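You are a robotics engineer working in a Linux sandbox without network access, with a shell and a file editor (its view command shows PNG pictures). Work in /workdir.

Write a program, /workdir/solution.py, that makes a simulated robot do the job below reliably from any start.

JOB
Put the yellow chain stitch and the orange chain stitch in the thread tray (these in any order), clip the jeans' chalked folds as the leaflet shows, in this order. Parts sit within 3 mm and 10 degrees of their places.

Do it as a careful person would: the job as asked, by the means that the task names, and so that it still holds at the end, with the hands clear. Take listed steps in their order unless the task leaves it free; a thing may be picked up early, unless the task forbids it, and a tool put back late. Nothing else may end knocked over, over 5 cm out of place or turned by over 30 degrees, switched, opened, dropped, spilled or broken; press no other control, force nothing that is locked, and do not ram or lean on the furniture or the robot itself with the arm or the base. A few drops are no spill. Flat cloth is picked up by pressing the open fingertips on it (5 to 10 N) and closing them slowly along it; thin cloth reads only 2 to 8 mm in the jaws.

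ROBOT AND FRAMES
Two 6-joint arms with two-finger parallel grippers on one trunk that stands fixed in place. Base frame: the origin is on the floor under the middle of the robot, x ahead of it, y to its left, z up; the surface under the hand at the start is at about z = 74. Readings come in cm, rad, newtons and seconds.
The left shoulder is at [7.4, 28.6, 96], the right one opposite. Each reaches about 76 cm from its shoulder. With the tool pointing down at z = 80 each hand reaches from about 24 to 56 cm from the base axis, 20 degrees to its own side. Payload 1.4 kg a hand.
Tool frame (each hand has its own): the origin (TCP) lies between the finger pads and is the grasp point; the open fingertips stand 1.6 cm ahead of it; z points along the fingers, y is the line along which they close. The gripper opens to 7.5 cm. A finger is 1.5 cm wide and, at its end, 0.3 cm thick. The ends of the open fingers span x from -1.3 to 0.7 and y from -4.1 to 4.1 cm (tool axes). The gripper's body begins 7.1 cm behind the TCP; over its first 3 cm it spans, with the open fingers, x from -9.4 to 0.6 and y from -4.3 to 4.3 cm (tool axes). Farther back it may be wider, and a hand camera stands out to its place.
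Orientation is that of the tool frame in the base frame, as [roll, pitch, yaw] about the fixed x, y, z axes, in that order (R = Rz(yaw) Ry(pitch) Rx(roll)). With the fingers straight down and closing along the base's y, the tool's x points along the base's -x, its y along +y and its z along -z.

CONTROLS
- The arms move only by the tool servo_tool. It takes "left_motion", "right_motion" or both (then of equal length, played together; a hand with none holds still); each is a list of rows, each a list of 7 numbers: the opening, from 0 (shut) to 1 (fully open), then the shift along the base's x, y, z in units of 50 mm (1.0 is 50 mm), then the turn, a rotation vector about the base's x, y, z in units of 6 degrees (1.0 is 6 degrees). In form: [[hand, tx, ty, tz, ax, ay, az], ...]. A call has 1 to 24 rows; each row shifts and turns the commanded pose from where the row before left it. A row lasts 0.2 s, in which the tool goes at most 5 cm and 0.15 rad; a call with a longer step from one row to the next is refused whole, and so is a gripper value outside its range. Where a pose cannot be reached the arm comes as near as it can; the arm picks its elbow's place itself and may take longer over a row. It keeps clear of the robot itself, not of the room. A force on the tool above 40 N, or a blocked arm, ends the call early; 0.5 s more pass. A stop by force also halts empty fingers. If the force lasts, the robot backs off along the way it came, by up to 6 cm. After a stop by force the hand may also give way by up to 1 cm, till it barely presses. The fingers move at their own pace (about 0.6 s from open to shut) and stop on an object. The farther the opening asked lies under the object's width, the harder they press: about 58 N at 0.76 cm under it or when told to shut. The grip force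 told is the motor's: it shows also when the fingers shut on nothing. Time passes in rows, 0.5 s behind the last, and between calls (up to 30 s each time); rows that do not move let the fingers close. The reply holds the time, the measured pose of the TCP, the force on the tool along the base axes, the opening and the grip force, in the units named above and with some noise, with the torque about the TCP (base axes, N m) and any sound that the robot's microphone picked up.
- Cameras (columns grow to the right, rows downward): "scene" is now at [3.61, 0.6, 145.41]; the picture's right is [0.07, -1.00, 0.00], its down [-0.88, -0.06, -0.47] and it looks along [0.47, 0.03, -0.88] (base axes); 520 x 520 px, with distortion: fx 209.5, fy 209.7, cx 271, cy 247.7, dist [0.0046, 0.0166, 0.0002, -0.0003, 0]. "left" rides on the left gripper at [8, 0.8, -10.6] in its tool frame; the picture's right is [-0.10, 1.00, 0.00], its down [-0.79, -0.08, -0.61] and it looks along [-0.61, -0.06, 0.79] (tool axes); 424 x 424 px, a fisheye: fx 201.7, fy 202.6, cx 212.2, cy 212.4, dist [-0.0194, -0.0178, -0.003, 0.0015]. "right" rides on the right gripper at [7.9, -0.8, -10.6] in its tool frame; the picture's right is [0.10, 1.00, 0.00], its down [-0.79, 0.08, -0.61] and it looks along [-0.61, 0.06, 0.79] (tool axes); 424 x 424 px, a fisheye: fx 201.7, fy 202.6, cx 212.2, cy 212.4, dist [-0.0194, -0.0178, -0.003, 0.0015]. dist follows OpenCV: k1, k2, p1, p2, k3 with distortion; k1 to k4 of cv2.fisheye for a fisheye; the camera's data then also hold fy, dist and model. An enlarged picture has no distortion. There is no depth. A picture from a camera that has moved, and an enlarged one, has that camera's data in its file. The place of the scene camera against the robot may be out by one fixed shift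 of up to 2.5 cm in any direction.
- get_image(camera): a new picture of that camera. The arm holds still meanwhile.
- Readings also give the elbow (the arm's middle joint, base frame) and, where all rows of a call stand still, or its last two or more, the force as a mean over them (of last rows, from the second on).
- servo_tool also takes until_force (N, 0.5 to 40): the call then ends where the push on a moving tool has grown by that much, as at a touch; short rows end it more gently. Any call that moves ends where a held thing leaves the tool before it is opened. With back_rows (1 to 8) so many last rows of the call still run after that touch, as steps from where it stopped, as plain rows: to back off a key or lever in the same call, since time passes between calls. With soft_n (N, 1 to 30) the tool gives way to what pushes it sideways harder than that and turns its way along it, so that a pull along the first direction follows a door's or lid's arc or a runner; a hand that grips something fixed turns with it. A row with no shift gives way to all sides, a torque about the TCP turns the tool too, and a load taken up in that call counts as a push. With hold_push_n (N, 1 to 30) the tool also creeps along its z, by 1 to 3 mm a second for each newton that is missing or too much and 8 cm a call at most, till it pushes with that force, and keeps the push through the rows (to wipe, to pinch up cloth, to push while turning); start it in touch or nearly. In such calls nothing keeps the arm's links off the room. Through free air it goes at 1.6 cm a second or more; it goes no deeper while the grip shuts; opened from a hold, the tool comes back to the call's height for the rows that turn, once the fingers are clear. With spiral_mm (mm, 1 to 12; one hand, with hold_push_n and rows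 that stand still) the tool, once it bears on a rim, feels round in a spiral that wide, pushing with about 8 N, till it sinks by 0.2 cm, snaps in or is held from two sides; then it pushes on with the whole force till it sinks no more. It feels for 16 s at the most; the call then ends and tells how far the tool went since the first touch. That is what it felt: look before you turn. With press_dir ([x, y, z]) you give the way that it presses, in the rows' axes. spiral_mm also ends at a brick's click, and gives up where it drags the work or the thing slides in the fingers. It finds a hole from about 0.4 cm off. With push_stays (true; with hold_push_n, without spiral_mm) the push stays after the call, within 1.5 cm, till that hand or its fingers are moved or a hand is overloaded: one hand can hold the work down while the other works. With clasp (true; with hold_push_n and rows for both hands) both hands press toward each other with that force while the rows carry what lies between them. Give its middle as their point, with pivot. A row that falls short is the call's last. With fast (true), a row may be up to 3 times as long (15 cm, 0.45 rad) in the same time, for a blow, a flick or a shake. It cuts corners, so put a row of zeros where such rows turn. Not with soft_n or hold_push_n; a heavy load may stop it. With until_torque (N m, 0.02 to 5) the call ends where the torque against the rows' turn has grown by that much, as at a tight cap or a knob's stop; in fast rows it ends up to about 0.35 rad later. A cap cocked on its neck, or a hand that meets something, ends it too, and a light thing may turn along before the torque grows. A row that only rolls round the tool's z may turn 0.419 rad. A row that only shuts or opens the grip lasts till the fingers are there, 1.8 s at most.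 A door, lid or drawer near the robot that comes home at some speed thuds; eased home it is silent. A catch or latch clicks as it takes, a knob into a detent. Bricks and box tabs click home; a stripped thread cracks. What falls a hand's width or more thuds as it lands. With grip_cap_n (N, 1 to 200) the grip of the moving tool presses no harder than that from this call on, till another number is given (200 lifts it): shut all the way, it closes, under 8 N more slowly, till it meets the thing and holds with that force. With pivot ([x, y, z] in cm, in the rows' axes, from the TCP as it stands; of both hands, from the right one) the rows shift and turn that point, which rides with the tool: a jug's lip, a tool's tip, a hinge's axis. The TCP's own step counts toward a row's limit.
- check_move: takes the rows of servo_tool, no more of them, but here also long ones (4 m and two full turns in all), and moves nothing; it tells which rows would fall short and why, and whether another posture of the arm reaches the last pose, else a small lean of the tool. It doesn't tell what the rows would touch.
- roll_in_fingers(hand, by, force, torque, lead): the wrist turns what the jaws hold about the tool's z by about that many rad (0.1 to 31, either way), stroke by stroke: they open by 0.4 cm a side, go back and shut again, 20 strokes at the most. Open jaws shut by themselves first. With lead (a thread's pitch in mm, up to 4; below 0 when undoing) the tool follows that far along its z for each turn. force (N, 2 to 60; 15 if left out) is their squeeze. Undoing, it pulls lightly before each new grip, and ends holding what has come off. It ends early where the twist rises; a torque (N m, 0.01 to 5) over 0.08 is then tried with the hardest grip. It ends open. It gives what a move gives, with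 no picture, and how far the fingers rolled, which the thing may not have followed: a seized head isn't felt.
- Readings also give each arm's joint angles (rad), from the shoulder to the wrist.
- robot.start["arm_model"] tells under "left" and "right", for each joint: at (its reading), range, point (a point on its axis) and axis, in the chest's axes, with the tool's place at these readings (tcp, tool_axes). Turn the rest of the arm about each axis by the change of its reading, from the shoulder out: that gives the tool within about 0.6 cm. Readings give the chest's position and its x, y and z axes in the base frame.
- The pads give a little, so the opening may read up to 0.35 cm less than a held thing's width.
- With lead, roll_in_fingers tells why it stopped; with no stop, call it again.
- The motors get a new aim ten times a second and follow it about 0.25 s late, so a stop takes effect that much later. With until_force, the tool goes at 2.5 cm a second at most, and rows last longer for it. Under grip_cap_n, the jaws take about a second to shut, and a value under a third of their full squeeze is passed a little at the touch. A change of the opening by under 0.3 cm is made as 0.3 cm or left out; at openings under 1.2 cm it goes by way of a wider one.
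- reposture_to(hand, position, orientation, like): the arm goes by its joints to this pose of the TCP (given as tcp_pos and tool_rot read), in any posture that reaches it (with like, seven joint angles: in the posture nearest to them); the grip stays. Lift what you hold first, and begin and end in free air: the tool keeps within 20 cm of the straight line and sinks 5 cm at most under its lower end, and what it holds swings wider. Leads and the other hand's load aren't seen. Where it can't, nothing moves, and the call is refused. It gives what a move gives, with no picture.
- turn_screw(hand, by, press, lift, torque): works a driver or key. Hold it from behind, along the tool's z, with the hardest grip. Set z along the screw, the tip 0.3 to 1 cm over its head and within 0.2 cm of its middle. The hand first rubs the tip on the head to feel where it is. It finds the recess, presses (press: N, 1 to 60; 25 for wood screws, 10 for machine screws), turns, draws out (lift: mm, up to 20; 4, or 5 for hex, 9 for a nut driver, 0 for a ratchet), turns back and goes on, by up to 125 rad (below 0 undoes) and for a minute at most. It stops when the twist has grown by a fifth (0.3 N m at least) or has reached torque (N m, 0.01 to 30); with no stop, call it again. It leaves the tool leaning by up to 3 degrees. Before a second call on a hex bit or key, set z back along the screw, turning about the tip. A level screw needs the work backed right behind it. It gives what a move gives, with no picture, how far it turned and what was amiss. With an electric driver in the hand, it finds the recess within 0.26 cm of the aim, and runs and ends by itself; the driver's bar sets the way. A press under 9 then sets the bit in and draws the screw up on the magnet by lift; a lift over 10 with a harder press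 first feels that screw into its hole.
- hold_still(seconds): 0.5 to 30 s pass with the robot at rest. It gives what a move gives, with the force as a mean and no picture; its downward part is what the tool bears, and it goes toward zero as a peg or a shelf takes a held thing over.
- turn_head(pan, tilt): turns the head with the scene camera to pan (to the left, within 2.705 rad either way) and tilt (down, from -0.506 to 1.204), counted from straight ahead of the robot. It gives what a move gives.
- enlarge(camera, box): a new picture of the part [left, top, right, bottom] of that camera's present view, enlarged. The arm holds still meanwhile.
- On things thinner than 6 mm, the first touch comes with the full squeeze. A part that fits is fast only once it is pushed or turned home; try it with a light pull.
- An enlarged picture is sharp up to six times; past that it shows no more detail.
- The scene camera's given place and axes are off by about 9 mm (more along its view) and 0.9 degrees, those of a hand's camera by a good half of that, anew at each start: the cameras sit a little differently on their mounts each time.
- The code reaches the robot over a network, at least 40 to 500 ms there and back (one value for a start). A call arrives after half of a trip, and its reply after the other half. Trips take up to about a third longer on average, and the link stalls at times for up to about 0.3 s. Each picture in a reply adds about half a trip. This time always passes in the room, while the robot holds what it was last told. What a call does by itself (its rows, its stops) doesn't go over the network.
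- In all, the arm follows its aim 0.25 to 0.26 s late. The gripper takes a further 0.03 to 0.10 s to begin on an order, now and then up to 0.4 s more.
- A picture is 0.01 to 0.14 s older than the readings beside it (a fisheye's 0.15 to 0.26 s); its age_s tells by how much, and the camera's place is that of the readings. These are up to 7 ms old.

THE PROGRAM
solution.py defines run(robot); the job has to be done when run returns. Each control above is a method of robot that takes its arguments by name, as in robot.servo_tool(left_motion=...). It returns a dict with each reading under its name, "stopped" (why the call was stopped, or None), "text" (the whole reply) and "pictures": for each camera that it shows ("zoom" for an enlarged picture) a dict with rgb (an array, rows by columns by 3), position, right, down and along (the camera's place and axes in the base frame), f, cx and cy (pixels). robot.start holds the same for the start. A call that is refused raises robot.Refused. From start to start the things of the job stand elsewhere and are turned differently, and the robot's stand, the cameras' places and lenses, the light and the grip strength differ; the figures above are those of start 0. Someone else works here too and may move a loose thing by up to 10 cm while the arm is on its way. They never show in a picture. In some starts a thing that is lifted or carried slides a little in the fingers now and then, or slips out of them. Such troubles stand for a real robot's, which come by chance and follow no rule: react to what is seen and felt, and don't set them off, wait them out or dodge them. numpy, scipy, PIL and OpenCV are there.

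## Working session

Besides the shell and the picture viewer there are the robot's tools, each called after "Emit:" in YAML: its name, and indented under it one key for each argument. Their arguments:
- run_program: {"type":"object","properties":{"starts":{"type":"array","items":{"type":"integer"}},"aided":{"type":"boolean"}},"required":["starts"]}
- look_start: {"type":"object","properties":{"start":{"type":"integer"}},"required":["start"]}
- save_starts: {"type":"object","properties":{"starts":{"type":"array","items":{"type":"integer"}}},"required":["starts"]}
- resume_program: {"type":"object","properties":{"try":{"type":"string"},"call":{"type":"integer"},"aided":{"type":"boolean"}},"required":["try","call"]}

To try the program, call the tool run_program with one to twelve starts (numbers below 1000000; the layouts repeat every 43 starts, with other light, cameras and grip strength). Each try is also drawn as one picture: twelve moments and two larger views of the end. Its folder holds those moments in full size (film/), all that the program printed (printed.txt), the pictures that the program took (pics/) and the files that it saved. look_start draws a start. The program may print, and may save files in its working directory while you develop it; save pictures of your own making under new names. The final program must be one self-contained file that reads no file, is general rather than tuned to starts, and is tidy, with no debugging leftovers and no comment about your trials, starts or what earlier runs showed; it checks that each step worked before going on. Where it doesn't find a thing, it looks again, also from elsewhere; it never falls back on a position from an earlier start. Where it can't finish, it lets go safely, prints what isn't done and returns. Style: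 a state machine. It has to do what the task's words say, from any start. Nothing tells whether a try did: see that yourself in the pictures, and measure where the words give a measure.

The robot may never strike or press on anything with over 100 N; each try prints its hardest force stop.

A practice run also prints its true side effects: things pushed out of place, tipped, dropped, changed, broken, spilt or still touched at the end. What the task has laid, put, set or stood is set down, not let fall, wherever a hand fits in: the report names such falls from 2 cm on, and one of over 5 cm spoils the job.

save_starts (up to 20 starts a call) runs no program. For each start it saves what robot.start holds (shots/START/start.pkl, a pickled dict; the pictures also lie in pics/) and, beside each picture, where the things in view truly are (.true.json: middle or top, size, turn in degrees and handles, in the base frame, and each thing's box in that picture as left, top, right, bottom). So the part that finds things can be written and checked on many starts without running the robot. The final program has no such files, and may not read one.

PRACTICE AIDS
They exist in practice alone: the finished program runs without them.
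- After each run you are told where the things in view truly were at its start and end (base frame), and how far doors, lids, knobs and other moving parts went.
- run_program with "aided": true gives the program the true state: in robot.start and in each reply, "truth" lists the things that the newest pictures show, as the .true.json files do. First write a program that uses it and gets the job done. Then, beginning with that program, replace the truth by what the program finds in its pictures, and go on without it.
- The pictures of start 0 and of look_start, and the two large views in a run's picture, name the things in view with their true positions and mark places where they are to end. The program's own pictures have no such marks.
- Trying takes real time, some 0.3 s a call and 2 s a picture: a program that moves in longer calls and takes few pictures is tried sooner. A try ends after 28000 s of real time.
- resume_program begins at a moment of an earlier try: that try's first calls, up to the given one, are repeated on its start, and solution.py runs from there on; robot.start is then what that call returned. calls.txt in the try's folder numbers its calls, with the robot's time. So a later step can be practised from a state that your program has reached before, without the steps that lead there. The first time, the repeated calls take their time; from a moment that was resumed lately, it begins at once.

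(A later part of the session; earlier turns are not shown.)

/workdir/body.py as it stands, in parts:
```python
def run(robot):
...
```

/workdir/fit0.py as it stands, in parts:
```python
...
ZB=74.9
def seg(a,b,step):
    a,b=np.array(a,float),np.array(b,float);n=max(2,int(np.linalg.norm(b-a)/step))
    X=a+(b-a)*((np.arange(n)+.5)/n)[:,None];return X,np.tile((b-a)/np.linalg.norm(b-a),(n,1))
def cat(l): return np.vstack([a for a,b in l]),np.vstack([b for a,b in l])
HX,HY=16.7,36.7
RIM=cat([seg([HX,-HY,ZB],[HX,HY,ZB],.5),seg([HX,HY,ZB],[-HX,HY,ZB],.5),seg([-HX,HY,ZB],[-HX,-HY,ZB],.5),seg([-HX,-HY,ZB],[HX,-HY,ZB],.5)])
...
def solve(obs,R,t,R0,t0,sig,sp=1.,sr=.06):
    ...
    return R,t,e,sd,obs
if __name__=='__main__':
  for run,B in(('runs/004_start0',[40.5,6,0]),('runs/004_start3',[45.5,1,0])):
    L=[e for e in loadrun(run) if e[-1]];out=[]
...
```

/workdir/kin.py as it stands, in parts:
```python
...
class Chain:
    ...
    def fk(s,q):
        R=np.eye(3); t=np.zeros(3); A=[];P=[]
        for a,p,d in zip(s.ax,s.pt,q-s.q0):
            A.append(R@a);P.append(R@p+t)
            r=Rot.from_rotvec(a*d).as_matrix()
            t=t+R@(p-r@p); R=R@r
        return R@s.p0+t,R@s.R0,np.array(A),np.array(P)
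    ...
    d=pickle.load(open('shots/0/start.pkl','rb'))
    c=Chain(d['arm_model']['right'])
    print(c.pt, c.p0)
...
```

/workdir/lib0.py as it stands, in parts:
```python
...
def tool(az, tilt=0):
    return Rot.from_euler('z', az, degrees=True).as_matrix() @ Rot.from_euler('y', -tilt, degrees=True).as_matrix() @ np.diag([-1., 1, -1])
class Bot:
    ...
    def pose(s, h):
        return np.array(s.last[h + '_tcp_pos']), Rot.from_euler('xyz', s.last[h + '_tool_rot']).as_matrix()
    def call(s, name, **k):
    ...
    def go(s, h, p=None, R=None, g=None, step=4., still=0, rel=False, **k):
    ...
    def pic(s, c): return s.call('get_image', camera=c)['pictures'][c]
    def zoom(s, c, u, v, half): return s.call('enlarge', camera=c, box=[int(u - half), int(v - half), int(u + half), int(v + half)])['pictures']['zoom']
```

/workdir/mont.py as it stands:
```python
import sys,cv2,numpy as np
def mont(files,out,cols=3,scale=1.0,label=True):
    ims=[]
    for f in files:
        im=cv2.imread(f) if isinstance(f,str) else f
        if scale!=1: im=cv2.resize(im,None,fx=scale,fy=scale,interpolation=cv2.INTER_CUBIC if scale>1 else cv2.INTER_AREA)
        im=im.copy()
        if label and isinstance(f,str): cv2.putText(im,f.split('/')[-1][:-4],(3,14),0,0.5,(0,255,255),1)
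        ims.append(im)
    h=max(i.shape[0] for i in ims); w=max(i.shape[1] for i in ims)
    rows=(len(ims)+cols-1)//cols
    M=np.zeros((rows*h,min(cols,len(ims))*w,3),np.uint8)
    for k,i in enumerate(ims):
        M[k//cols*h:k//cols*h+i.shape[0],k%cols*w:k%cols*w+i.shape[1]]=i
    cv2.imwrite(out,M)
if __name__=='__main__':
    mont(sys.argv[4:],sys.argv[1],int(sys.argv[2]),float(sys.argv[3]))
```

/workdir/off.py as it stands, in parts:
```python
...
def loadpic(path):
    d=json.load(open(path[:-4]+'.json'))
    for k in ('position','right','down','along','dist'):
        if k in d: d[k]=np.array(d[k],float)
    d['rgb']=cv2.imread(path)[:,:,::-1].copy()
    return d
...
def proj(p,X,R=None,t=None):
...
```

```bash
cd /workdir; cat > cal0.py <<'EOF'
from fit0 import *
from kin import Chain
from scipy.optimize import least_squares
def feats(ch,q):
    p,R,A,P=ch.fk(q)
    # gravity torque with rough masses
    ms=[(1,(P[1]+P[2])/2,1.0),(2,(P[2]+P[3])/2,0.9),(3,P[4],.45),(4,P[5],.4),(5,p-11*R[:,2]-3.5*R[:,0],.75)]
    tau=np.array([sum(np.cross(c-P[j],[0,0,-9.81*m])@A[j]/100 for k,c,m in ms if k>=j) for j in range(6)])
    return p,R,A,P,tau
def predict(th,F,R0,t0):
    p,Rt,A,P,tau=F
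    dq=th[:6]+th[12:18]*tau
    R=np.eye(3);t=np.zeros(3)
    for a,c,d in zip(A,P,dq):
        r=Rot.from_rotvec(a*d).as_matrix();t=t+R@(c-r@c);R=R@r
    Rb=Rot.from_rotvec(th[21:24]).as_matrix();t=Rb@(t-P[0])+P[0]+th[18:21];R=Rb@R
    return R@R0@Rot.from_rotvec(th[9:12]).as_matrix(),R@(t0+Rt@th[6:9])+t
SP=np.r_[[.05]*6,[.5]*3,[.01]*3,[.01]*6,[.2]*3,[.003]*3]
if __name__=='__main__':
  for run,B,s in(('runs/004_start0',[40.5,6,0],0),('runs/004_start3',[45.5,1,0],3)):
    D=pickle.load(open(run.replace('/','_')+'.pkl','rb'));st=pickle.load(open(f'shots/{s}/start.pkl','rb'));res=[]
    for h in('left','right'):
        ch=Chain(st['arm_model'][h]);d=[list(x) for x in D if x[0]==h]
        Q=[np.array(x[7][h+'_joint angles'])[ch.keep] for x in d]
        F=[feats(ch,q) for q in Q]
        print('fk err',np.abs([f[0]-x[7][h+'_tcp_pos'] for f,x in zip(F,d)]).max(0))
        def resid(th):
            r=[]
            for x,f in zip(d,F):
                R,t=predict(th,f,x[5],x[6]+B);r.append(np.r_[x[4]+B-t,np.degrees(Rot.from_matrix(x[3]@R.T).as_rotvec())])
            return np.array(r)
        for it in range(3):
            def fun(z):
                r=resid(z*SP)/np.r_[[.08]*3,[.25]*3];n=np.linalg.norm(r,axis=1,keepdims=True)
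                return np.r_[(r*np.sqrt(np.log1p(n**2/9)*9)/n).ravel(),z]
            th=least_squares(fun,np.zeros(24) if it==0 else th/SP).x*SP
            if it==2:break
            for x,f in zip(d,F):
                ps=[loadpic(x[1]),loadpic(x[2])];R,t=R0,t0=predict(th,f,x[5],x[6]+B);t=t0=t-B
                for half,sig in((10,5),(6,3),(4,1.5),(2.5,.7),(2,.5)):
                    obs=[(p,g(p,R,t,half)) for p in ps for g in(rim_obs,grid_obs)]
                    R,t,e,sd=solve(obs,R,t,R0,t0,sig)
                x[3],x[4],x[8]=R,t,(abs(e)<.5).sum()
        print(h,'q',np.degrees(th[:6]),'eye',th[6:9],np.degrees(th[9:12]),'k deg/Nm',np.degrees(th[12:18]),'base',th[18:21],np.degrees(th[21:]))
        for x,r,f in zip(d,resid(th),F):print(x[1][-13:-4],r,x[8],f[4])
        res+=d
    pickle.dump(res,open(run.replace('/','_')+'_b.pkl','wb'))
EOF
python3 cal0.py | cut -c1-150 | awk 'NR<=38 || /q |fk/ || NR%2==0'
```

```text
fk err [0.06 0.06 0.09]
left q [ 0.72 -0.31  0.74 -0.38  2.35 -1.01] eye [-0.21 -0.57 -0.14] [0.51 0.08 0.31] k deg/Nm [-0.    0.03 -0.19  0.12  0.1   0.  ] base [-0.28 -0.07
/003_left [-0.07  0.15  0.02 -0.55 -0.01  0.  ] 989 [ 0.    7.6   5.13  0.16 -0.07 -0.  ]
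/007_left [ 0.06 -0.05  0.1   0.1   0.17  0.09] 1027 [ 0.    8.37  4.85  0.14 -0.06 -0.  ]
/010_left [ 0.07 -0.09  0.01  0.29  0.07  0.1 ] 938 [ 0.    8.71  4.67  0.15 -0.06 -0.  ]
/014_left [-0.03 -0.14 -0.03  0.18 -0.24 -0.02] 382 [ 0.    9.79  4.87  0.14 -0.05 -0.  ]
/017_left [ 0.06  0.18 -0.16 -0.2  -0.02  0.14] 294 [ 0.   11.17  5.1   0.13 -0.04 -0.  ]
/021_left [-0.01  0.02  0.14  0.46  0.09 -0.  ] 316 [ 0.    9.76  5.38  0.56  0.13 -0.  ]
/024_left [ 0.25 -0.12 -0.    0.07  0.23  0.  ] 688 [ 0.   11.01  5.08  0.14 -0.06 -0.  ]
/028_left [-0.37 -0.3  -0.15  0.83 -0.85 -0.15] 412 [ 0.    7.59  4.46  0.12 -0.05 -0.  ]
/031_left [-0.22 -0.03  0.    0.03 -0.17  0.23] 681 [ 0.    6.12  4.53  0.36  0.11 -0.  ]
/035_left [-0.09  0.01  0.05 -0.28 -0.13 -0.16] 835 [ 0.    9.34  4.75  0.11  0.02 -0.  ]
/038_left [ 0.07  0.09 -0.07 -0.16 -0.02 -0.14] 431 [ 0.    9.45  5.28  0.78 -0.05 -0.  ]
/042_left [-0.03 -0.06 -0.04  0.12  0.03 -0.12] 402 [ 0.    8.34  5.06  0.73 -0.08 -0.  ]
/045_left [-0.1  -0.01 -0.15 -0.16 -0.29 -0.08] 735 [ 0.    7.86  5.05  0.64  0.05 -0.  ]
/049_left [ 0.06  0.17 -0.   -0.38  0.04  0.03] 778 [ 0.    9.32  4.91  0.36  0.02 -0.  ]
/052_left [-0.02  0.01 -0.02 -0.12  0.13 -0.12] 645 [ 0.    9.38  4.91  0.37 -0.01 -0.  ]
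/056_left [ 0.09  0.03  0.05 -0.02  0.31  0.23] 664 [0.   8.37 4.62 0.16 0.06 0.  ]
/059_left [ 0.03  0.02  0.14  0.17 -0.06  0.05] 727 [ 0.   10.29  4.99  0.11 -0.01  0.  ]
/063_left [-0.07 -0.07 -0.1   0.09 -0.34 -0.13] 1386 [ 0.    8.75  5.19  0.11  0.   -0.  ]
fk err [0.06 0.05 0.05]
right q [-1.41  1.37 -0.56  2.92 -2.28  0.41] eye [-0.1   0.34  0.57] [-0.08 -0.49 -0.48] k deg/Nm [ 0.    0.01 -0.2   0.02 -0.01  0.01] base [ 0.36 -
068_right [ 0.35  0.14  0.38 -0.57  0.25 -0.14] 1280 [ 0.   10.51  5.2   0.13  0.02 -0.  ]
071_right [-0.08 -0.33 -0.05  0.09 -0.32  0.07] 763 [ 0.    7.97  4.57  0.1   0.02 -0.  ]
075_right [-0.09  0.03 -0.12 -0.18 -0.14  0.25] 866 [ 0.    8.86  5.23  0.67 -0.03  0.  ]
078_right [ 0.04  0.05 -0.1   0.22  0.04  0.31] 618 [ 0.    9.88  5.53  0.93 -0.05  0.  ]
082_right [ 0.29  0.15  0.29 -1.29  0.16 -0.04] 1136 [ 0.    8.59  4.7   0.13 -0.04 -0.  ]
086_right [-0.06 -0.03 -0.03  0.38 -0.16  0.13] 1241 [0.   8.31 4.65 0.13 0.06 0.  ]
089_right [ 0.03 -0.07  0.04  0.08 -0.08 -0.09] 1215 [0.   7.69 4.61 0.19 0.06 0.  ]
092_right [ 0.04 -0.08  0.03  0.07 -0.07 -0.08] 1223 [0.   7.59 4.62 0.2  0.06 0.  ]
096_right [ 0.05 -0.1   0.02  0.1  -0.07 -0.1 ] 1238 [0.   7.61 4.63 0.2  0.06 0.  ]
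099_right [-0.01  0.14  0.03  0.07  0.28  0.18] 1024 [0.   7.61 4.48 0.32 0.24 0.01]
103_right [ 0.06  0.02  0.04 -0.1   0.22 -0.01] 940 [0.   7.7  4.45 0.34 0.26 0.01]
106_right [-0.01 -0.02 -0.02 -0.08  0.13 -0.03] 922 [0.   7.24 4.35 0.32 0.26 0.01]
109_right [-0.06  0.01 -0.02 -0.04  0.14  0.03] 910 [0.   7.26 4.36 0.32 0.26 0.01]
113_right [-0.05  0.36  0.11 -0.92 -0.68  0.17] 1298 [ 0.    9.55  4.56 -0.43  0.15  0.02]
fk err [0.07 0.05 0.07]
left q [-0.24 -1.63  1.23 -2.12  0.35  4.99] eye [ 0.3  -0.39 -0.85] [ 0.73 -0.24 -0.3 ] k deg/Nm [ 0.    0.06  0.01 -0.2   0.06 -0.  ] base [-0.51  0
/007_left [ 0.1  -0.14  0.14  0.34  0.13  0.04] 881 [ 0.   10.16  5.08  0.15 -0.06 -0.  ]
/014_left [-0.25 -0.14 -0.12  0.07 -0.5  -0.15] 377 [ 0.   11.65  5.18  0.15 -0.05  0.  ]
/021_left [-0.39  0.33  0.83  1.81 -1.66 -1.28] 119 [ 0.   11.1   5.48  0.52  0.14 -0.  ]
/028_left [-0.14 -0.31 -0.07  0.86 -0.07  0.21] 696 [ 0.    8.88  4.58  0.09 -0.05 -0.  ]
/035_left [-0.04 -0.    0.12 -0.19  0.01 -0.03] 659 [ 0.   10.78  5.01  0.12  0.02  0.  ]
/043_left [-0.17 -0.06 -0.12  0.11 -0.1  -0.31] 410 [ 0.    9.8   5.29  0.73 -0.08  0.  ]
/050_left [ 0.12  0.33 -0.01 -0.58 -0.01  0.09] 649 [ 0.   10.7   5.18  0.37  0.02  0.  ]
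/057_left [ 0.13 -0.06  0.02  0.18  0.25  0.28] 668 [0.   9.85 4.86 0.16 0.06 0.  ]
/064_left [-0.44 -0.05 -0.16  0.09 -0.78 -0.04] 1165 [ 0.   10.35  5.14  0.12  0.   -0.  ]
fk err [0.06 0.07 0.05]
right q [-0.08 -2.    0.49 -1.33 -0.24 -3.77] eye [-0.06 -0.16  0.28] [0.03 0.29 0.11] k deg/Nm [0.   0.   0.31 0.   0.64 0.  ] base [-0.02 -0.2   0.0
073_right [-0.07 -0.18  0.04  0.31 -0.08  0.09] 817 [ 0.    8.8   4.71  0.1   0.01 -0.  ]
080_right [-0.01  0.03 -0.19  0.13 -0.27  0.2 ] 578 [ 0.   10.74  5.7   0.95 -0.02 -0.  ]
087_right [-0.18 -0.07 -0.08  0.18 -0.31  0.13] 1040 [0.   9.47 4.84 0.13 0.06 0.  ]
095_right [ 0.1  -0.14  0.21  0.56  0.2  -0.05] 1043 [0.   8.44 4.77 0.19 0.06 0.  ]
102_right [-0.02 -0.16  0.13  0.61  0.1   0.19] 807 [0.   8.48 4.58 0.21 0.24 0.01]
108_right [-0.01  0.07 -0.07 -0.31  0.05 -0.11] 749 [0.   7.82 4.42 0.23 0.26 0.01]
115_right [-0.07  0.05 -0.12 -0.18 -0.6   0.06] 1020 [ 0.    9.84  4.58 -0.44  0.16  0.02]
```

```bash
cd /workdir; python3 - <<'EOF'
from fit0 import *
import collections
for run in('runs_004_start0_b.pkl',):
    D=pickle.load(open(run,'rb'))
    for kind in (1,2):
      acc=collections.defaultdict(list)
      for x in D:
        p=loadpic(x[kind]);R,t=x[3],x[4]
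        for nm,f in(('rim',rim_obs),('g',grid_obs)):
            X,uv,n,w=f(p,R,t,4)
            if not len(X):continue
            e=((uv-proj(p,X,R,t))*n).sum(1)
            sx=((proj(p,X+[.01,0,0],R,t)-proj(p,X,R,t))*n).sum(1)/.01;sy=((proj(p,X+[0,.01,0],R,t)-proj(p,X,R,t))*n).sum(1)/.01
            for Xi,ei,a,b in zip(X,e,sx,sy):
                if abs(a)>abs(b):
                    if abs(a)>7:acc[nm,'x',round(Xi[0],1)].append(ei/a)
                elif abs(b)>7: acc[nm,'y',round(Xi[1],1)].append(ei/b)
      print(kind,' '.join('%s%s%g:%.2f(%d)'%(*k,np.median(v)*10,len(v)) for k,v in sorted(acc.items()) if len(v)>30))
EOF
```

```text
1 gx-16:0.59(95) gx-14:0.47(121) gx-12:0.30(180) gx-10:-0.06(270) gx-8:-0.07(363) gx-6:-0.17(400) gx-4:-0.13(397) gx-2:-0.11(416) gx0:-0.05(470) gx2:-0.43(411) gx4:-0.36(411) gx6:-0.25(402) gx8:-0.34(384) gx10:-0.23(278) gx12:-0.46(181) gx14:-0.39(88) gx16:-0.46(35) gy-36:-0.75(150) gy-34:-0.62(91) gy-32:-0.15(183) gy-30:0.04(268) gy-28:0.16(404) gy-26:0.65(68) gy-24:-0.50(282) gy-22:-0.07(643) gy-20:0.35(656) gy-18:0.68(83) gy-16:1.21(57) gy16:-0.40(107) gy18:0.01(631) gy20:0.10(535) gy22:0.54(470) rimx-16.7:-1.48(140) rimx16.7:1.88(46) rimy-36.7:-2.18(186)
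2 gx-16:0.94(423) gx-14:0.71(370) gx-12:0.55(384) gx-10:0.10(408) gx-8:0.08(450) gx-6:0.05(459) gx-4:0.12(432) gx-2:0.12(465) gx0:0.20(587) gx2:-0.11(486) gx4:-0.05(471) gx6:0.02(510) gx8:0.00(537) gx10:0.07(477) gx12:-0.28(436) gx14:-0.22(388) gx16:-0.20(300) gy-36:-0.28(287) gy-34:-0.08(230) gy-32:0.04(457) gy-30:0.25(510) gy-28:-0.15(486) gy-26:0.04(104) gy-24:-0.44(377) gy-22:0.00(700) gy-20:0.40(705) gy-18:0.09(108) gy-16:0.64(77) gy-14:1.29(40) gy14:-0.67(35) gy16:-0.26(456) gy18:0.14(695) gy20:-0.16(690) gy22:0.23(584) gy24:0.78(55) rimx-16.7:-0.95(666) rimx16.7:2.08(473) rimy-36.7:-2.15(268)
```

```bash
cd /workdir; python3 - <<'EOF'
from fit0 import *
from mont import mont
D=pickle.load(open('runs_004_start0_b.pkl','rb'))
ims=[]
for k in (19,22,24,21):
    x=D[k];p=loadpic(x[2]);R,t=x[3],x[4]
    im=cv2.resize(p['rgb'][:,:,::-1],None,fx=2,fy=2,interpolation=cv2.INTER_CUBIC)
    for M,c in((RIM,(0,0,255)),(G,(255,0,0))):
        for u,v in proj(p,M[0],R,t)*2+.5:
            if 0<u<848 and 0<v<848: cv2.circle(im,(int(u*8),int(v*8)),8,c,-1,cv2.LINE_AA,3)
    ims.append(im)
mont(ims[:2],'m1.png',2)
EOF
```

```text
(no output)
```

View /workdir/m1.png

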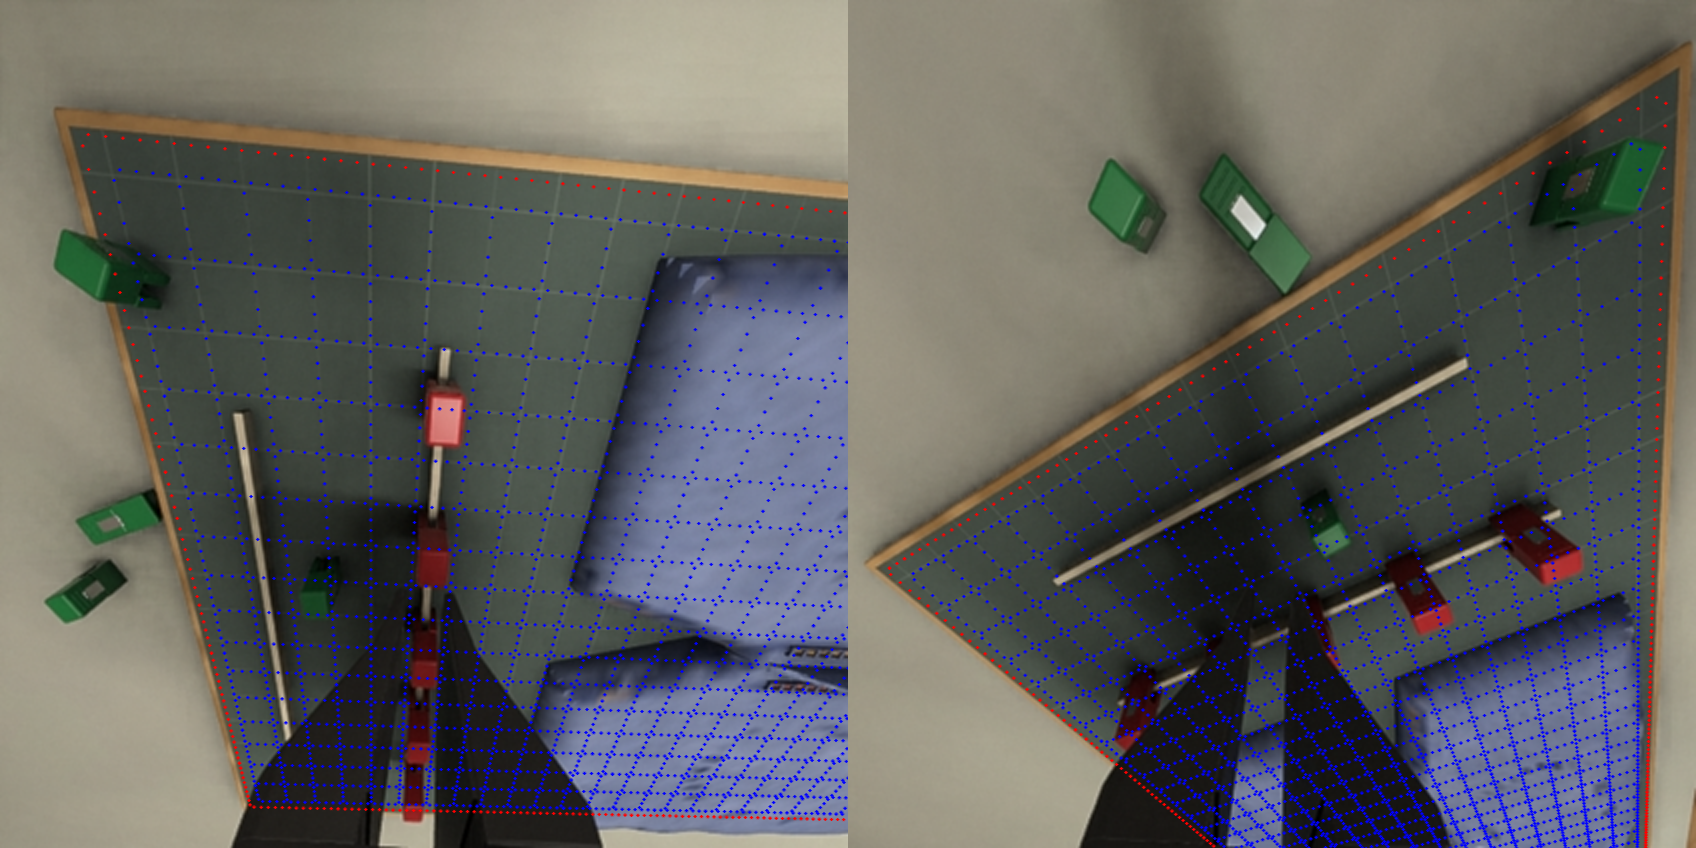

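```bash
cd /workdir; sed -i 's/HX,HY=16.7,36.7/HX,HY=17.,37./' fit0.py; python3 fit0.py >/dev/null; python3 cal0.py | cut -c1-62 | awk '/ q /{print} !/ q |fk/{printf "%s%s",$0,(NR%2?" | ":"\n")}'; cat > resid.py <<'EOF'
from fit0 import *
import collections
for run in('runs_004_start0_b.pkl','runs_004_start3_b.pkl'):
    D=pickle.load(open(run,'rb'))
    for kind in (1,2):
      acc=collections.defaultdict(list)
      for x in D:
        p=loadpic(x[kind]);R,t=x[3],x[4]
        for nm,f in(('rim',rim_obs),('g',grid_obs)):
            X,uv,n,w=f(p,R,t,4)
            if not len(X):continue
            e=((uv-proj(p,X,R,t))*n).sum(1)
            sx=((proj(p,X+[.01,0,0],R,t)-proj(p,X,R,t))*n).sum(1)/.01;sy=((proj(p,X+[0,.01,0],R,t)-proj(p,X,R,t))*n).sum(1)/.01
            for Xi,ei,a,b in zip(X,e,sx,sy):
                if abs(a)>abs(b):
                    if abs(a)>7:acc[nm,'x',round(Xi[0],1)].append(ei/a)
                elif abs(b)>7: acc[nm,'y',round(Xi[1],1)].append(ei/b)
      print(kind,' '.join('%s%s%g:%.2f'%(*k,np.median(v)*10) for k,v in sorted(acc.items()) if len(v)>30))
EOF
python3 resid.py
```

```text
left q [ 0.71 -0.27  0.76 -0.47  2.43 -1.02] eye [-0.03 -0.53 
/003_left [ 0.06  0.14  0.17 -0.35  0.19  0.  ] 1110 [ 0.    7 | /007_left [ 0.03  0.03  0.05 -0.17  0.09  0.03] 1112 [ 0.    8
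/010_left [ 0.05 -0.01 -0.03 -0.09  0.01  0.08] 998 [ 0.    8. | /014_left [ 0.04 -0.16 -0.    0.06 -0.01  0.04] 446 [ 0.    9.
/017_left [ 0.05  0.21  0.08  0.48 -0.1   0.01] 291 [ 0.   11. | /021_left [-0.08  0.2   0.09  0.47  0.01  0.11] 277 [ 0.    9.
/024_left [ 0.2  -0.13 -0.01 -0.06  0.1   0.09] 758 [ 0.   11. | /028_left [-0.16 -0.05 -0.02 -0.14 -0.21  0.08] 489 [ 0.    7.
/031_left [-0.2  -0.09  0.02  0.07 -0.06  0.1 ] 788 [ 0.    6. | /035_left [-0.17  0.02 -0.09 -0.22 -0.36 -0.31] 861 [ 0.    9.
/038_left [ 0.06  0.16 -0.12 -0.32 -0.25 -0.4 ] 482 [ 0.    9. | /042_left [-0.04 -0.02 -0.13  0.14 -0.04 -0.36] 384 [ 0.    8.
/045_left [-0.06 -0.16 -0.03  0.2  -0.07 -0.15] 747 [ 0.    7. | /049_left [ 0.09  0.02 -0.    0.01 -0.    0.05] 782 [ 0.    9.
/052_left [ 0.02  0.04 -0.05 -0.16  0.11 -0.12] 672 [ 0.    9. | /056_left [ 0.04  0.04  0.04 -0.19  0.31  0.1 ] 691 [0.   8.37
/059_left [-0.05  0.01  0.02  0.13 -0.21  0.32] 702 [ 0.   10. | /063_left [-0.11 -0.56  0.26  0.8   0.13 -0.09] 1303 [ 0.    8
right q [-1.33  3.2  -1.34  2.85 -1.83  0.54] eye [0.04 0.19 0
068_right [ 0.01 -0.    0.06  0.03 -0.11 -0.03] 1373 [ 0.   10 | 071_right [-0.01 -0.12 -0.01 -0.03  0.05 -0.08] 999 [ 0.    7.
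075_right [-0.1   0.03 -0.19  0.09 -0.18  0.35] 959 [ 0.    8. | 078_right [ 0.03  0.14 -0.29  0.06 -0.07  0.39] 696 [ 0.    9.
082_right [ 0.05 -0.01  0.   -0.27 -0.02 -0.03] 1201 [ 0.    8 | 086_right [0.07 0.11 0.   0.02 0.1  0.12] 1384 [0.   8.31 4.65
089_right [ 0.   -0.13  0.04  0.07 -0.15 -0.08] 1282 [0.   7.6 | 092_right [-0.02 -0.15  0.04  0.06 -0.19 -0.04] 1273 [0.   7.5
096_right [-0.01 -0.17  0.03  0.09 -0.19 -0.06] 1272 [0.   7.6 | 099_right [-0.07  0.12  0.03  0.16  0.18  0.26] 1043 [0.   7.6
103_right [ 0.02  0.05  0.01 -0.12  0.15 -0.03] 947 [0.   7.7  | 106_right [ 0.    0.04 -0.01 -0.16  0.19 -0.05] 951 [0.   7.24
109_right [-0.05  0.08 -0.01 -0.14  0.17  0.01] 946 [0.   7.26 | 113_right [ 0.18 -0.03  0.12  0.11 -0.05  0.03] 1379 [ 0.    9
left q [-0.26 -1.47  1.43 -2.09  0.34  4.96] eye [ 0.52 -0.31 
/004_left [ 0.16  0.24  0.26 -0.28  0.15  0.08] 869 [ 0.    9. | /007_left [ 0.04  0.02  0.08 -0.05  0.02  0.02] 899 [ 0.   10.
/011_left [ 0.04  0.01 -0.01  0.01 -0.03  0.09] 848 [ 0.   10. | /014_left [-0.1  -0.25  0.    0.22 -0.13 -0.  ] 420 [ 0.   11.
/018_left [ 0.25 -1.04 -0.73 -0.68  0.07 -0.59] 106 [ 0.   12. | /021_left [-0.83  0.62 -0.15  0.24 -0.45  0.58] 130 [ 0.   11.
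/025_left [ 0.01 -0.   -0.04 -0.11 -0.04  0.07] 740 [ 0.   12. | /028_left [-0.13 -0.09 -0.04  0.18  0.01  0.06] 790 [ 0.    8.
/032_left [-0.09 -0.06  0.03  0.24  0.04  0.  ] 637 [0.   7.62 | /035_left [-0.07  0.01  0.02 -0.14 -0.04 -0.27] 672 [ 0.   10.
/039_left [ 0.05  0.13 -0.14 -0.21 -0.21 -0.2 ] 449 [ 0.   10. | /043_left [-0.17  0.09 -0.22  0.03 -0.11 -0.63] 409 [ 0.    9.
/046_left [ 0.01 -0.    0.02  0.06  0.15 -0.16] 753 [0.   9.32 | /050_left [ 0.07  0.13 -0.01 -0.08 -0.15  0.22] 616 [ 0.   10.
/053_left [ 0.06  0.05 -0.01 -0.26 -0.03 -0.17] 616 [ 0.   10. | /057_left [ 0.11 -0.03  0.02 -0.02  0.34  0.11] 706 [0.   9.85
/061_left [-0.1   0.02  0.07  0.28 -0.43  0.5 ] 563 [ 0.   11. | /064_left [-0.48 -0.52  0.21  0.93 -0.31 -0.12] 1114 [ 0.   10
right q [-0.15 -1.   -0.36 -0.84 -0.3  -3.79] eye [ 0.08 -0.24
069_right [-0.07 -0.05  0.    0.02 -0.25 -0.06] 1254 [ 0.   11 | 073_right [-0.02 -0.02  0.03 -0.04  0.16 -0.02] 1053 [ 0.    8
076_right [-0.05  0.09 -0.1  -0.04 -0.13  0.21] 903 [ 0.    9. | 080_right [ 0.    0.1  -0.21  0.02 -0.3   0.2 ] 663 [ 0.   10.
083_right [ 0.09  0.05  0.06 -0.34  0.13 -0.07] 1045 [ 0.    9 | 087_right [-0.05 -0.02 -0.01  0.1   0.01  0.15] 1108 [0.   9.4
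091_right [ 0.02 -0.11  0.03  0.16  0.1   0.02] 999 [0.   8.72 | 095_right [ 0.03 -0.07  0.07  0.12 -0.04 -0.03] 1067 [0.   8.4
098_right [ 0.04 -0.08  0.05  0.08 -0.04 -0.06] 1102 [0.   8.4 | 102_right [-0.03  0.09  0.   -0.02  0.07  0.11] 931 [0.   8.48
105_right [ 0.03 -0.   -0.02 -0.1   0.07 -0.14] 871 [0.   8.53 | 108_right [-0.04  0.04 -0.   -0.17  0.14 -0.13] 806 [0.   7.82
112_right [-0.08  0.11 -0.01 -0.13  0.15 -0.03] 807 [0.   7.82 | 115_right [ 0.11 -0.1   0.02  0.22 -0.33  0.07] 1081 [ 0.    9
1 gx-16:-0.33 gx-14:-0.05 gx-12:-0.03 gx-10:-0.32 gx-8:-0.22 gx-6:-0.28 gx-4:-0.17 gx-2:-0.13 gx0:-0.03 gx2:-0.42 gx4:-0.32 gx6:-0.19 gx8:-0.22 gx10:-0.13 gx12:-0.39 gx14:-0.33 gx16:-0.27 gy-36:-1.17 gy-34:-0.87 gy-32:-0.40 gy-30:-0.15 gy-28:0.03 gy-26:0.54 gy-24:-0.55 gy-22:-0.05 gy-20:0.43 gy-18:0.78 gy-16:1.33 gy16:-0.41 gy18:-0.00 gy20:0.11 gy22:0.60 rimx-17:0.29 rimx17:-0.73 rimy-37:-0.03
2 gx-16:-0.14 gx-14:0.01 gx-12:0.12 gx-10:-0.19 gx-8:-0.06 gx-6:-0.04 gx-4:0.08 gx-2:0.11 gx0:0.21 gx2:-0.08 gx4:-0.01 gx6:0.11 gx8:0.17 gx10:0.29 gx12:-0.04 gx14:0.00 gx16:0.16 gy-36:-0.99 gy-34:-0.83 gy-32:-0.62 gy-30:-0.09 gy-28:-0.19 gy-26:-0.09 gy-24:-0.53 gy-22:0.00 gy-20:0.45 gy-18:0.18 gy-16:0.72 gy-14:1.23 gy14:-0.98 gy16:-0.37 gy18:0.10 gy20:-0.13 gy22:0.31 gy24:0.78 rimx-17:0.23 rimx17:-0.15 rimy-37:-0.14 rimy37:1.82
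1 gx-16:-0.11 gx-14:0.10 gx-12:-0.07 gx-10:-0.42 gx-8:-0.23 gx-6:-0.30 gx-4:-0.25 gx-2:-0.14 gx0:-0.05 gx2:-0.47 gx4:-0.34 gx6:-0.15 gx8:-0.19 gx10:-0.16 gx12:-0.34 gx16:-0.32 gy-36:-1.12 gy-34:-0.88 gy-32:-0.03 gy-30:0.02 gy-28:0.07 gy-26:0.52 gy-24:-0.49 gy-22:-0.02 gy-20:0.41 gy-18:0.77 gy-16:1.22 gy14:-0.92 gy16:-0.46 gy18:-0.11 gy20:0.11 gy22:0.53 gy26:-0.32 rimx-17:0.37 rimx17:-1.05 rimy-37:0.03
2 gx-16:-0.15 gx-14:0.00 gx-12:0.08 gx-10:-0.20 gx-8:-0.09 gx-6:-0.06 gx-4:0.03 gx-2:0.06 gx0:0.17 gx2:-0.11 gx4:-0.03 gx6:0.11 gx8:0.17 gx10:0.30 gx12:-0.00 gx14:0.02 gx16:0.16 gy-36:-0.88 gy-34:-0.62 gy-32:-0.09 gy-30:0.21 gy-28:-0.11 gy-26:-0.17 gy-24:-0.52 gy-22:-0.01 gy-20:0.48 gy-18:0.20 gy-16:0.72 gy-14:1.28 gy14:-1.09 gy16:-0.45 gy18:0.06 gy20:-0.18 gy22:0.30 gy24:0.82 gy26:0.26 rimx-17:0.16 rimx17:-0.21 rimy-37:-0.26 rimy37:1.78
```

```bash
cd /workdir; cat >> lib0.py <<'EOF'
def project(p, X):
    R = np.array([p['right'], p['down'], p['along']]).T
    c = (np.array(X) - p['position']) @ R
    if p.get('model') == 'fisheye':
        r = np.hypot(c[0], c[1]); th = np.arctan2(r, c[2]); k = p['dist']; t2 = th * th
        c = c * th * (1 + t2 * (k[0] + t2 * (k[1] + t2 * (k[2] + t2 * k[3])))) / r
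    else: c = c / c[2]
    return p['f'] * c[0] + p['cx'], p['f'] * c[1] + p['cy']
def zoomat(b, cam, X, half):
    p = b.pic(cam); u, v = project(p, X); n = p['rgb'].shape[0]
    return b.zoom(cam, np.clip(u, half, n - half), np.clip(v, half, n - half), half)
EOF
cat > body.py <<'EOF'
def run(robot):
    b = Bot(robot)
    b.go('left', [30, 20, 92], tool(0)); b.go('right', [36, -6, 90], tool(0), g=0)
    b.go('left', [36, 5, 92], tool(-90, 45), g=1)
    zoomat(b, 'left', [35.5, -6, 92], 60); b.zoom('right', 212, 190, 40)
    b.go('right', g=.3, still=3); zoomat(b, 'left', [35.5, -6, 92], 60); b.zoom('right', 212, 190, 40)
    b.go('right', R=tool(90), p=[36, -7, 90]); zoomat(b, 'left', [36, -7, 92], 60)
    b.go('right', g=1, still=3); zoomat(b, 'left', [36, -7, 92], 60)
    b.go('right', R=tool(0), p=[36, -8, 90], g=.2); zoomat(b, 'left', [33, -8, 98], 110)
EOF
cat lib0.py body.py > solution.py
```

```text
(no output)
```

Emit:
run_program:
  starts: [0]

```text
start 0: the program ran to its end; ended at 22 s after 19 calls; force stops 0; side effects: none; picture: runs/005_start0/film.png
truly, at the start (base frame, cm): yellow chain stitch middle [39.1, 11.1, 77.5]; tray top [40.5, 36.0, 75.3], turned 0.0 degrees; orange chain stitch middle [41.9, 11.1, 77.5]; red fold clip middle [30.5, -19.0, 77.2], turned 0.0 degrees; red fold clip middle [35.5, -19.0, 77.2], turned 0.0 degrees; red fold clip middle [40.5, -19.0, 77.2], turned 0.0 degrees; red fold clip middle [45.5, -19.0, 77.2], turned 0.0 degrees; red fold clip middle [50.5, -19.0, 77.2], turned 0.0 degrees; green dart clip middle [36.1, -32.9, 74.6], turned 22.0 degrees; green dart clip middle [27.4, -29.3, 76.7], turned 57.0 degrees; green dart clip middle [37.9, -23.7, 76.7], turned -175.0 degrees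; green dart clip middle [39.3, -34.8, 75.8], turned -157.0 degrees; jeans on the padded form middle [40.5, 4.5, 77.2], turned -90.0 degrees; unpicking board middle [40.5, 6.0, 75.0], turned -90.0 degrees; thread tray middle [40.5, 36.0, 76.0], turned 0.0 degrees
truly, at the end (base frame, cm): yellow chain stitch middle [39.1, 11.1, 77.5]; tray top [40.5, 36.0, 75.3], turned 0.0 degrees; orange chain stitch middle [41.9, 11.1, 77.5]; red fold clip middle [30.5, -19.0, 77.2], turned 0.0 degrees; red fold clip middle [35.5, -19.0, 77.2], turned 0.0 degrees; red fold clip middle [40.5, -19.0, 77.2], turned 0.0 degrees; red fold clip middle [45.5, -19.0, 77.2], turned 0.0 degrees; red fold clip middle [50.5, -19.0, 77.2], turned 0.0 degrees; green dart clip middle [36.1, -32.9, 74.6], turned 22.0 degrees; green dart clip middle [27.4, -29.3, 76.7], turned 57.0 degrees; green dart clip middle [37.9, -23.7, 76.7], turned -175.0 degrees; green dart clip middle [39.3, -34.8, 75.8], turned -157.0 degrees; jeans on the padded form middle [40.5, 4.5, 77.2], turned -90.0 degrees; unpicking board middle [40.5, 6.0, 75.0], turned -90.0 degrees; thread tray middle [40.5, 36.0, 76.0], turned 0.0 degrees; taking-in leaflet middle [74.5, 18.9, 87.3], turned -77.0 degrees
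1 t1.7 left at [29.99 20.07 91.99] err [-0.01  0.07 -0.01] [ 0.38 -0.17 -0.03] F [0.4, -1.4, -0.1] w 7.5 0.1 None []
2 t3.4 right at [35.83 -6.14 90.14] err [-0.17 -0.14  0.14] [0.32 0.   0.09] F [-5.5, -4.0, -0.4] w 0.0 40.4 None []
3 t6.8 left at [35.86  5.22 91.96] err [-0.14  0.22 -0.04] [0.02 0.02 0.16] F [-2.2, 1.3, 0.6] w 7.5 0.1 None []
7 t9.9 right at [35.93 -6.1  90.16] err [-0.07 -0.1   0.16] [ 0.09 -0.17  0.09] F [-0.3, -1.6, -0.6] w 2.2 0.1 None []
11 t14.3 right at [35.93 -7.06 89.82] err [-0.07 -0.06 -0.18] [-0.23  0.09 -0.3 ] F [-4.2, -3.6, -0.4] w 2.2 0.0 None []
14 t17.4 right at [36.02 -7.   89.94] err [ 0.02  0.   -0.06] [-0.17 -0.09 -0.18] F [0.8, 0.0, 0.2] w 7.48 0.1 None []
17 t21.5 right at [36.02 -7.83 89.85] err [ 0.02  0.17 -0.15] [0.09 0.17 0.43] F [4.9, 3.3, 0.3] w 1.47 0.1 None []
```

```bash
cd /workdir; R=$(ls -d runs/* | tail -1); python3 mont.py m1.png 4 1.1 $R/pics/*zoom.png
```

```text
(no output)
```

View /workdir/m1.png

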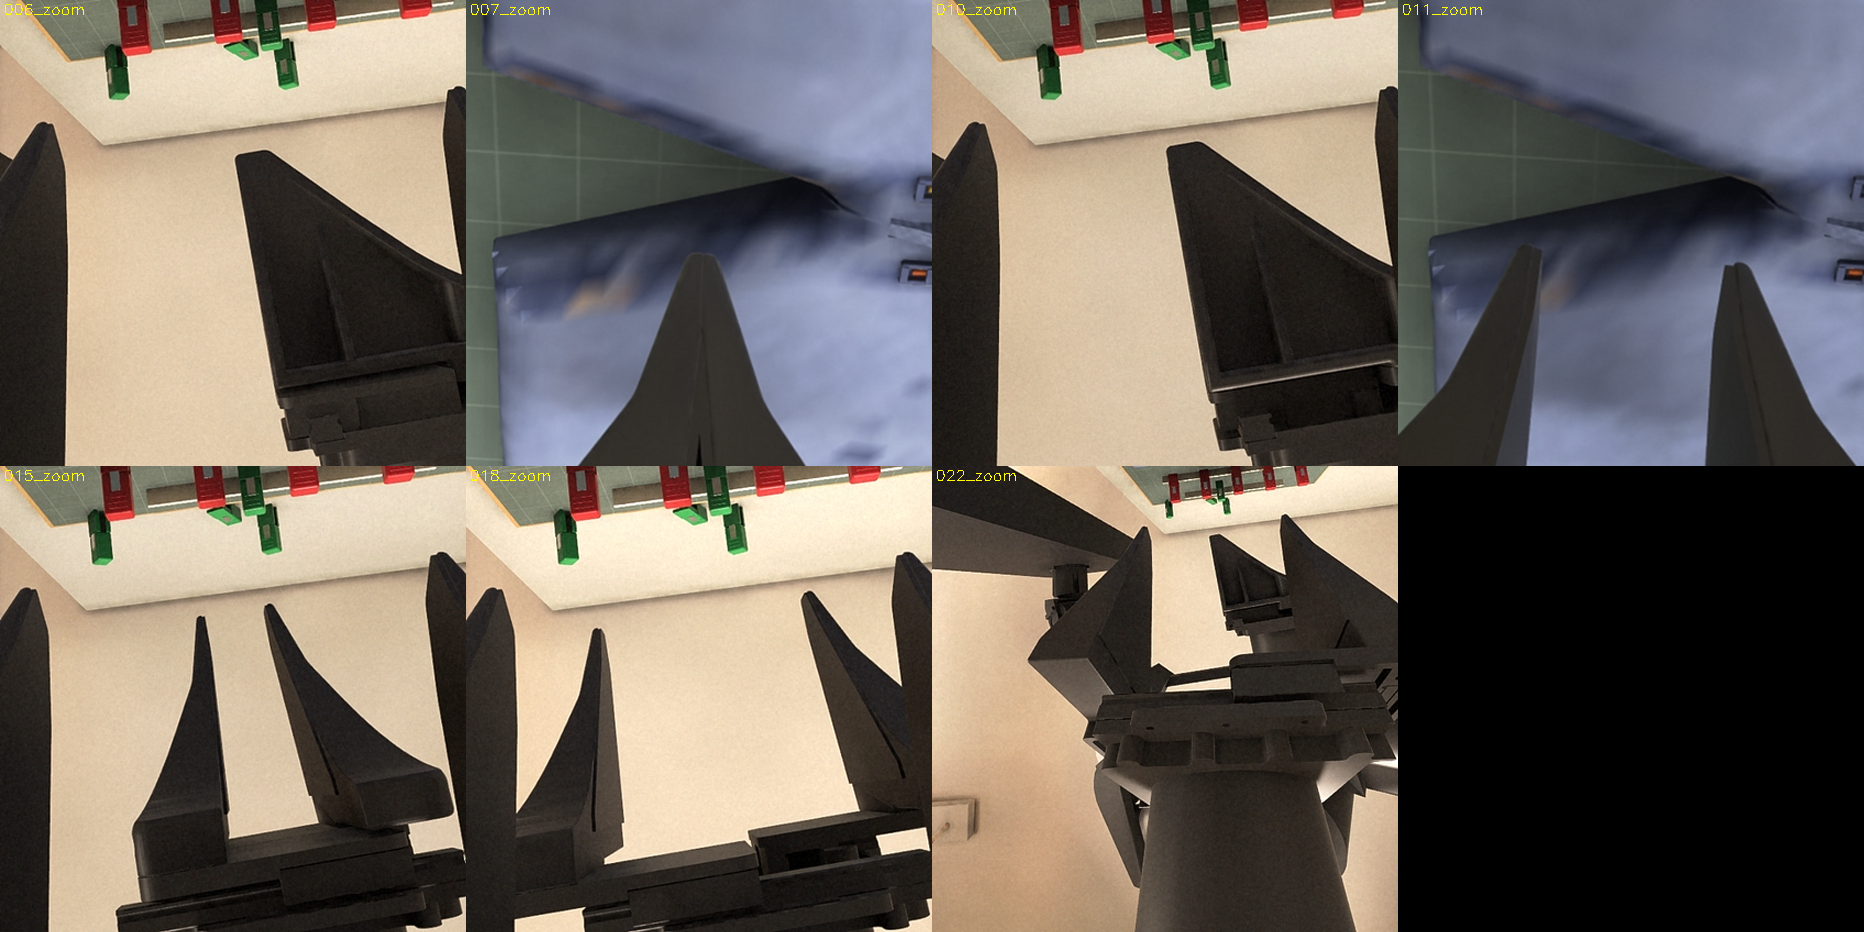

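```bash
cd /workdir; cat > ba0.py <<'EOF'
from fit0 import *
import fit0
gx=np.arange(-16,17,2.);gy=np.arange(-36,37,2.)
D=[list(x) for r in('runs_004_start0_b.pkl','runs_004_start3_b.pkl') for x in pickle.load(open(r,'rb')) if x[8]>550]
P=[[loadpic(x[1]),loadpic(x[2])] for x in D]
for it in range(4):
    fit0.G=cat([seg([x,-36,ZB],[x,36,ZB],.5) for x in gx]+[seg([-16,y,ZB],[16,y,ZB],.5) for y in gy])
    n=len(gx)+len(gy);H=np.eye(n)/.5**2;g=np.zeros(n);st=[];cnt=np.zeros(n)
    for x,ps in zip(D,P):
        R,t=x[3],x[4];Js=[];es=[];Ws=[]
        for p in ps[1:]:
          for f in(rim_obs,grid_obs):
            X,uv,nn,w=f(p,R,t,2.5)
            if not len(X):continue
            F=lambda R,t,X=X:((proj(p,X,R,t)-uv)*nn).sum(1)
            e=F(R,t);J=np.zeros((len(e),6+n));J[:,:6]=np.stack([(F(R,t+1e-3*v)-e)/1e-3 for v in np.eye(3)]+[(F(Rot.from_rotvec(1e-4*v).as_matrix()@R,t)-e)/1e-4 for v in np.eye(3)],1)
            if f is grid_obs:
                for i,Xi in enumerate(X):
                    a=np.abs(gx-Xi[0]).argmin();b=np.abs(gy-Xi[1]).argmin()
                    if gx[a]==Xi[0]: J[i,6+a]=-J[i,0];cnt[a]+=1
                    elif gy[b]==Xi[1]: J[i,6+len(gx)+b]=-J[i,1];cnt[len(gx)+b]+=1
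            s=.7 if it<2 else .4
            Js.append(J);es.append(e);Ws.append(w/(1+(e/s)**2)**2/s**2)
        J,e,W=np.vstack(Js),np.concatenate(es),np.concatenate(Ws)
        h=J.T@(J*W[:,None]);b=-J.T@(W*e);h[:6,:6]+=np.diag([4]*3+[1e4]*3);A=np.linalg.inv(h[:6,:6])
        H+=h[6:,6:]-h[6:,:6]@A@h[:6,6:];g+=b[6:]-h[6:,:6]@A@b[:6];st.append((A,b[:6],h[:6,6:]))
    d=np.linalg.solve(H,g);gx+=d[:len(gx)];gy+=d[len(gx):]
    for x,(A,b,h) in zip(D,st):
        u=A@(b-h@d);x[4]=x[4]+u[:3];x[3]=Rot.from_rotvec(u[3:]).as_matrix()@x[3]
np.set_printoptions(precision=3)
print(gx,np.diff(gx));print(gy,np.diff(gy),cnt.astype(int))
pickle.dump(D,open('ba0.pkl','wb'))
EOF
python3 ba0.py
```

```text
[-16.037 -14.022 -12.012 -10.041  -8.025  -6.016  -3.998  -1.988   0.03    2.004   4.016   6.035   8.045  10.063  12.036  14.046  16.061] [2.015 2.01  1.971 2.016 2.009 2.018 2.01  2.018 1.974 2.012 2.019 2.01  2.017 1.973 2.01  2.015]
[-36.06  -34.004 -31.954 -29.895 -27.912 -25.856 -23.876 -21.816 -19.76  -17.778 -15.723 -13.67  -11.77  -10.     -8.     -6.     -4.     -2.      0.2     2.207   4.31    6.344   8.313  10.368
  12.36   14.406  16.46   18.518  20.501  22.556  24.606  26.589  28.642  30.624  32.59   34.551  36.606] [2.056 2.05  2.059 1.982 2.056 1.98  2.06  2.056 1.982 2.055 2.053 1.9   1.77  2.    2.    2.    2.    2.2   2.007 2.103 2.034 1.969 2.054 1.992 2.046 2.054 2.058 1.984 2.055 2.05  1.982 2.053 1.982
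 1.966 1.961 2.054] [1133  816  787  852  942  897  912  948 1193 1035 1039 1077 1116 1015 1005 1108  849  838  498  781  810  923  199  805 1521 1272  221  153   88   13    0    0    0    0    0    1    1    8   23
   43   61   67   75  881 1291 1294 1229  126   69   37   22   19   23   13]
```

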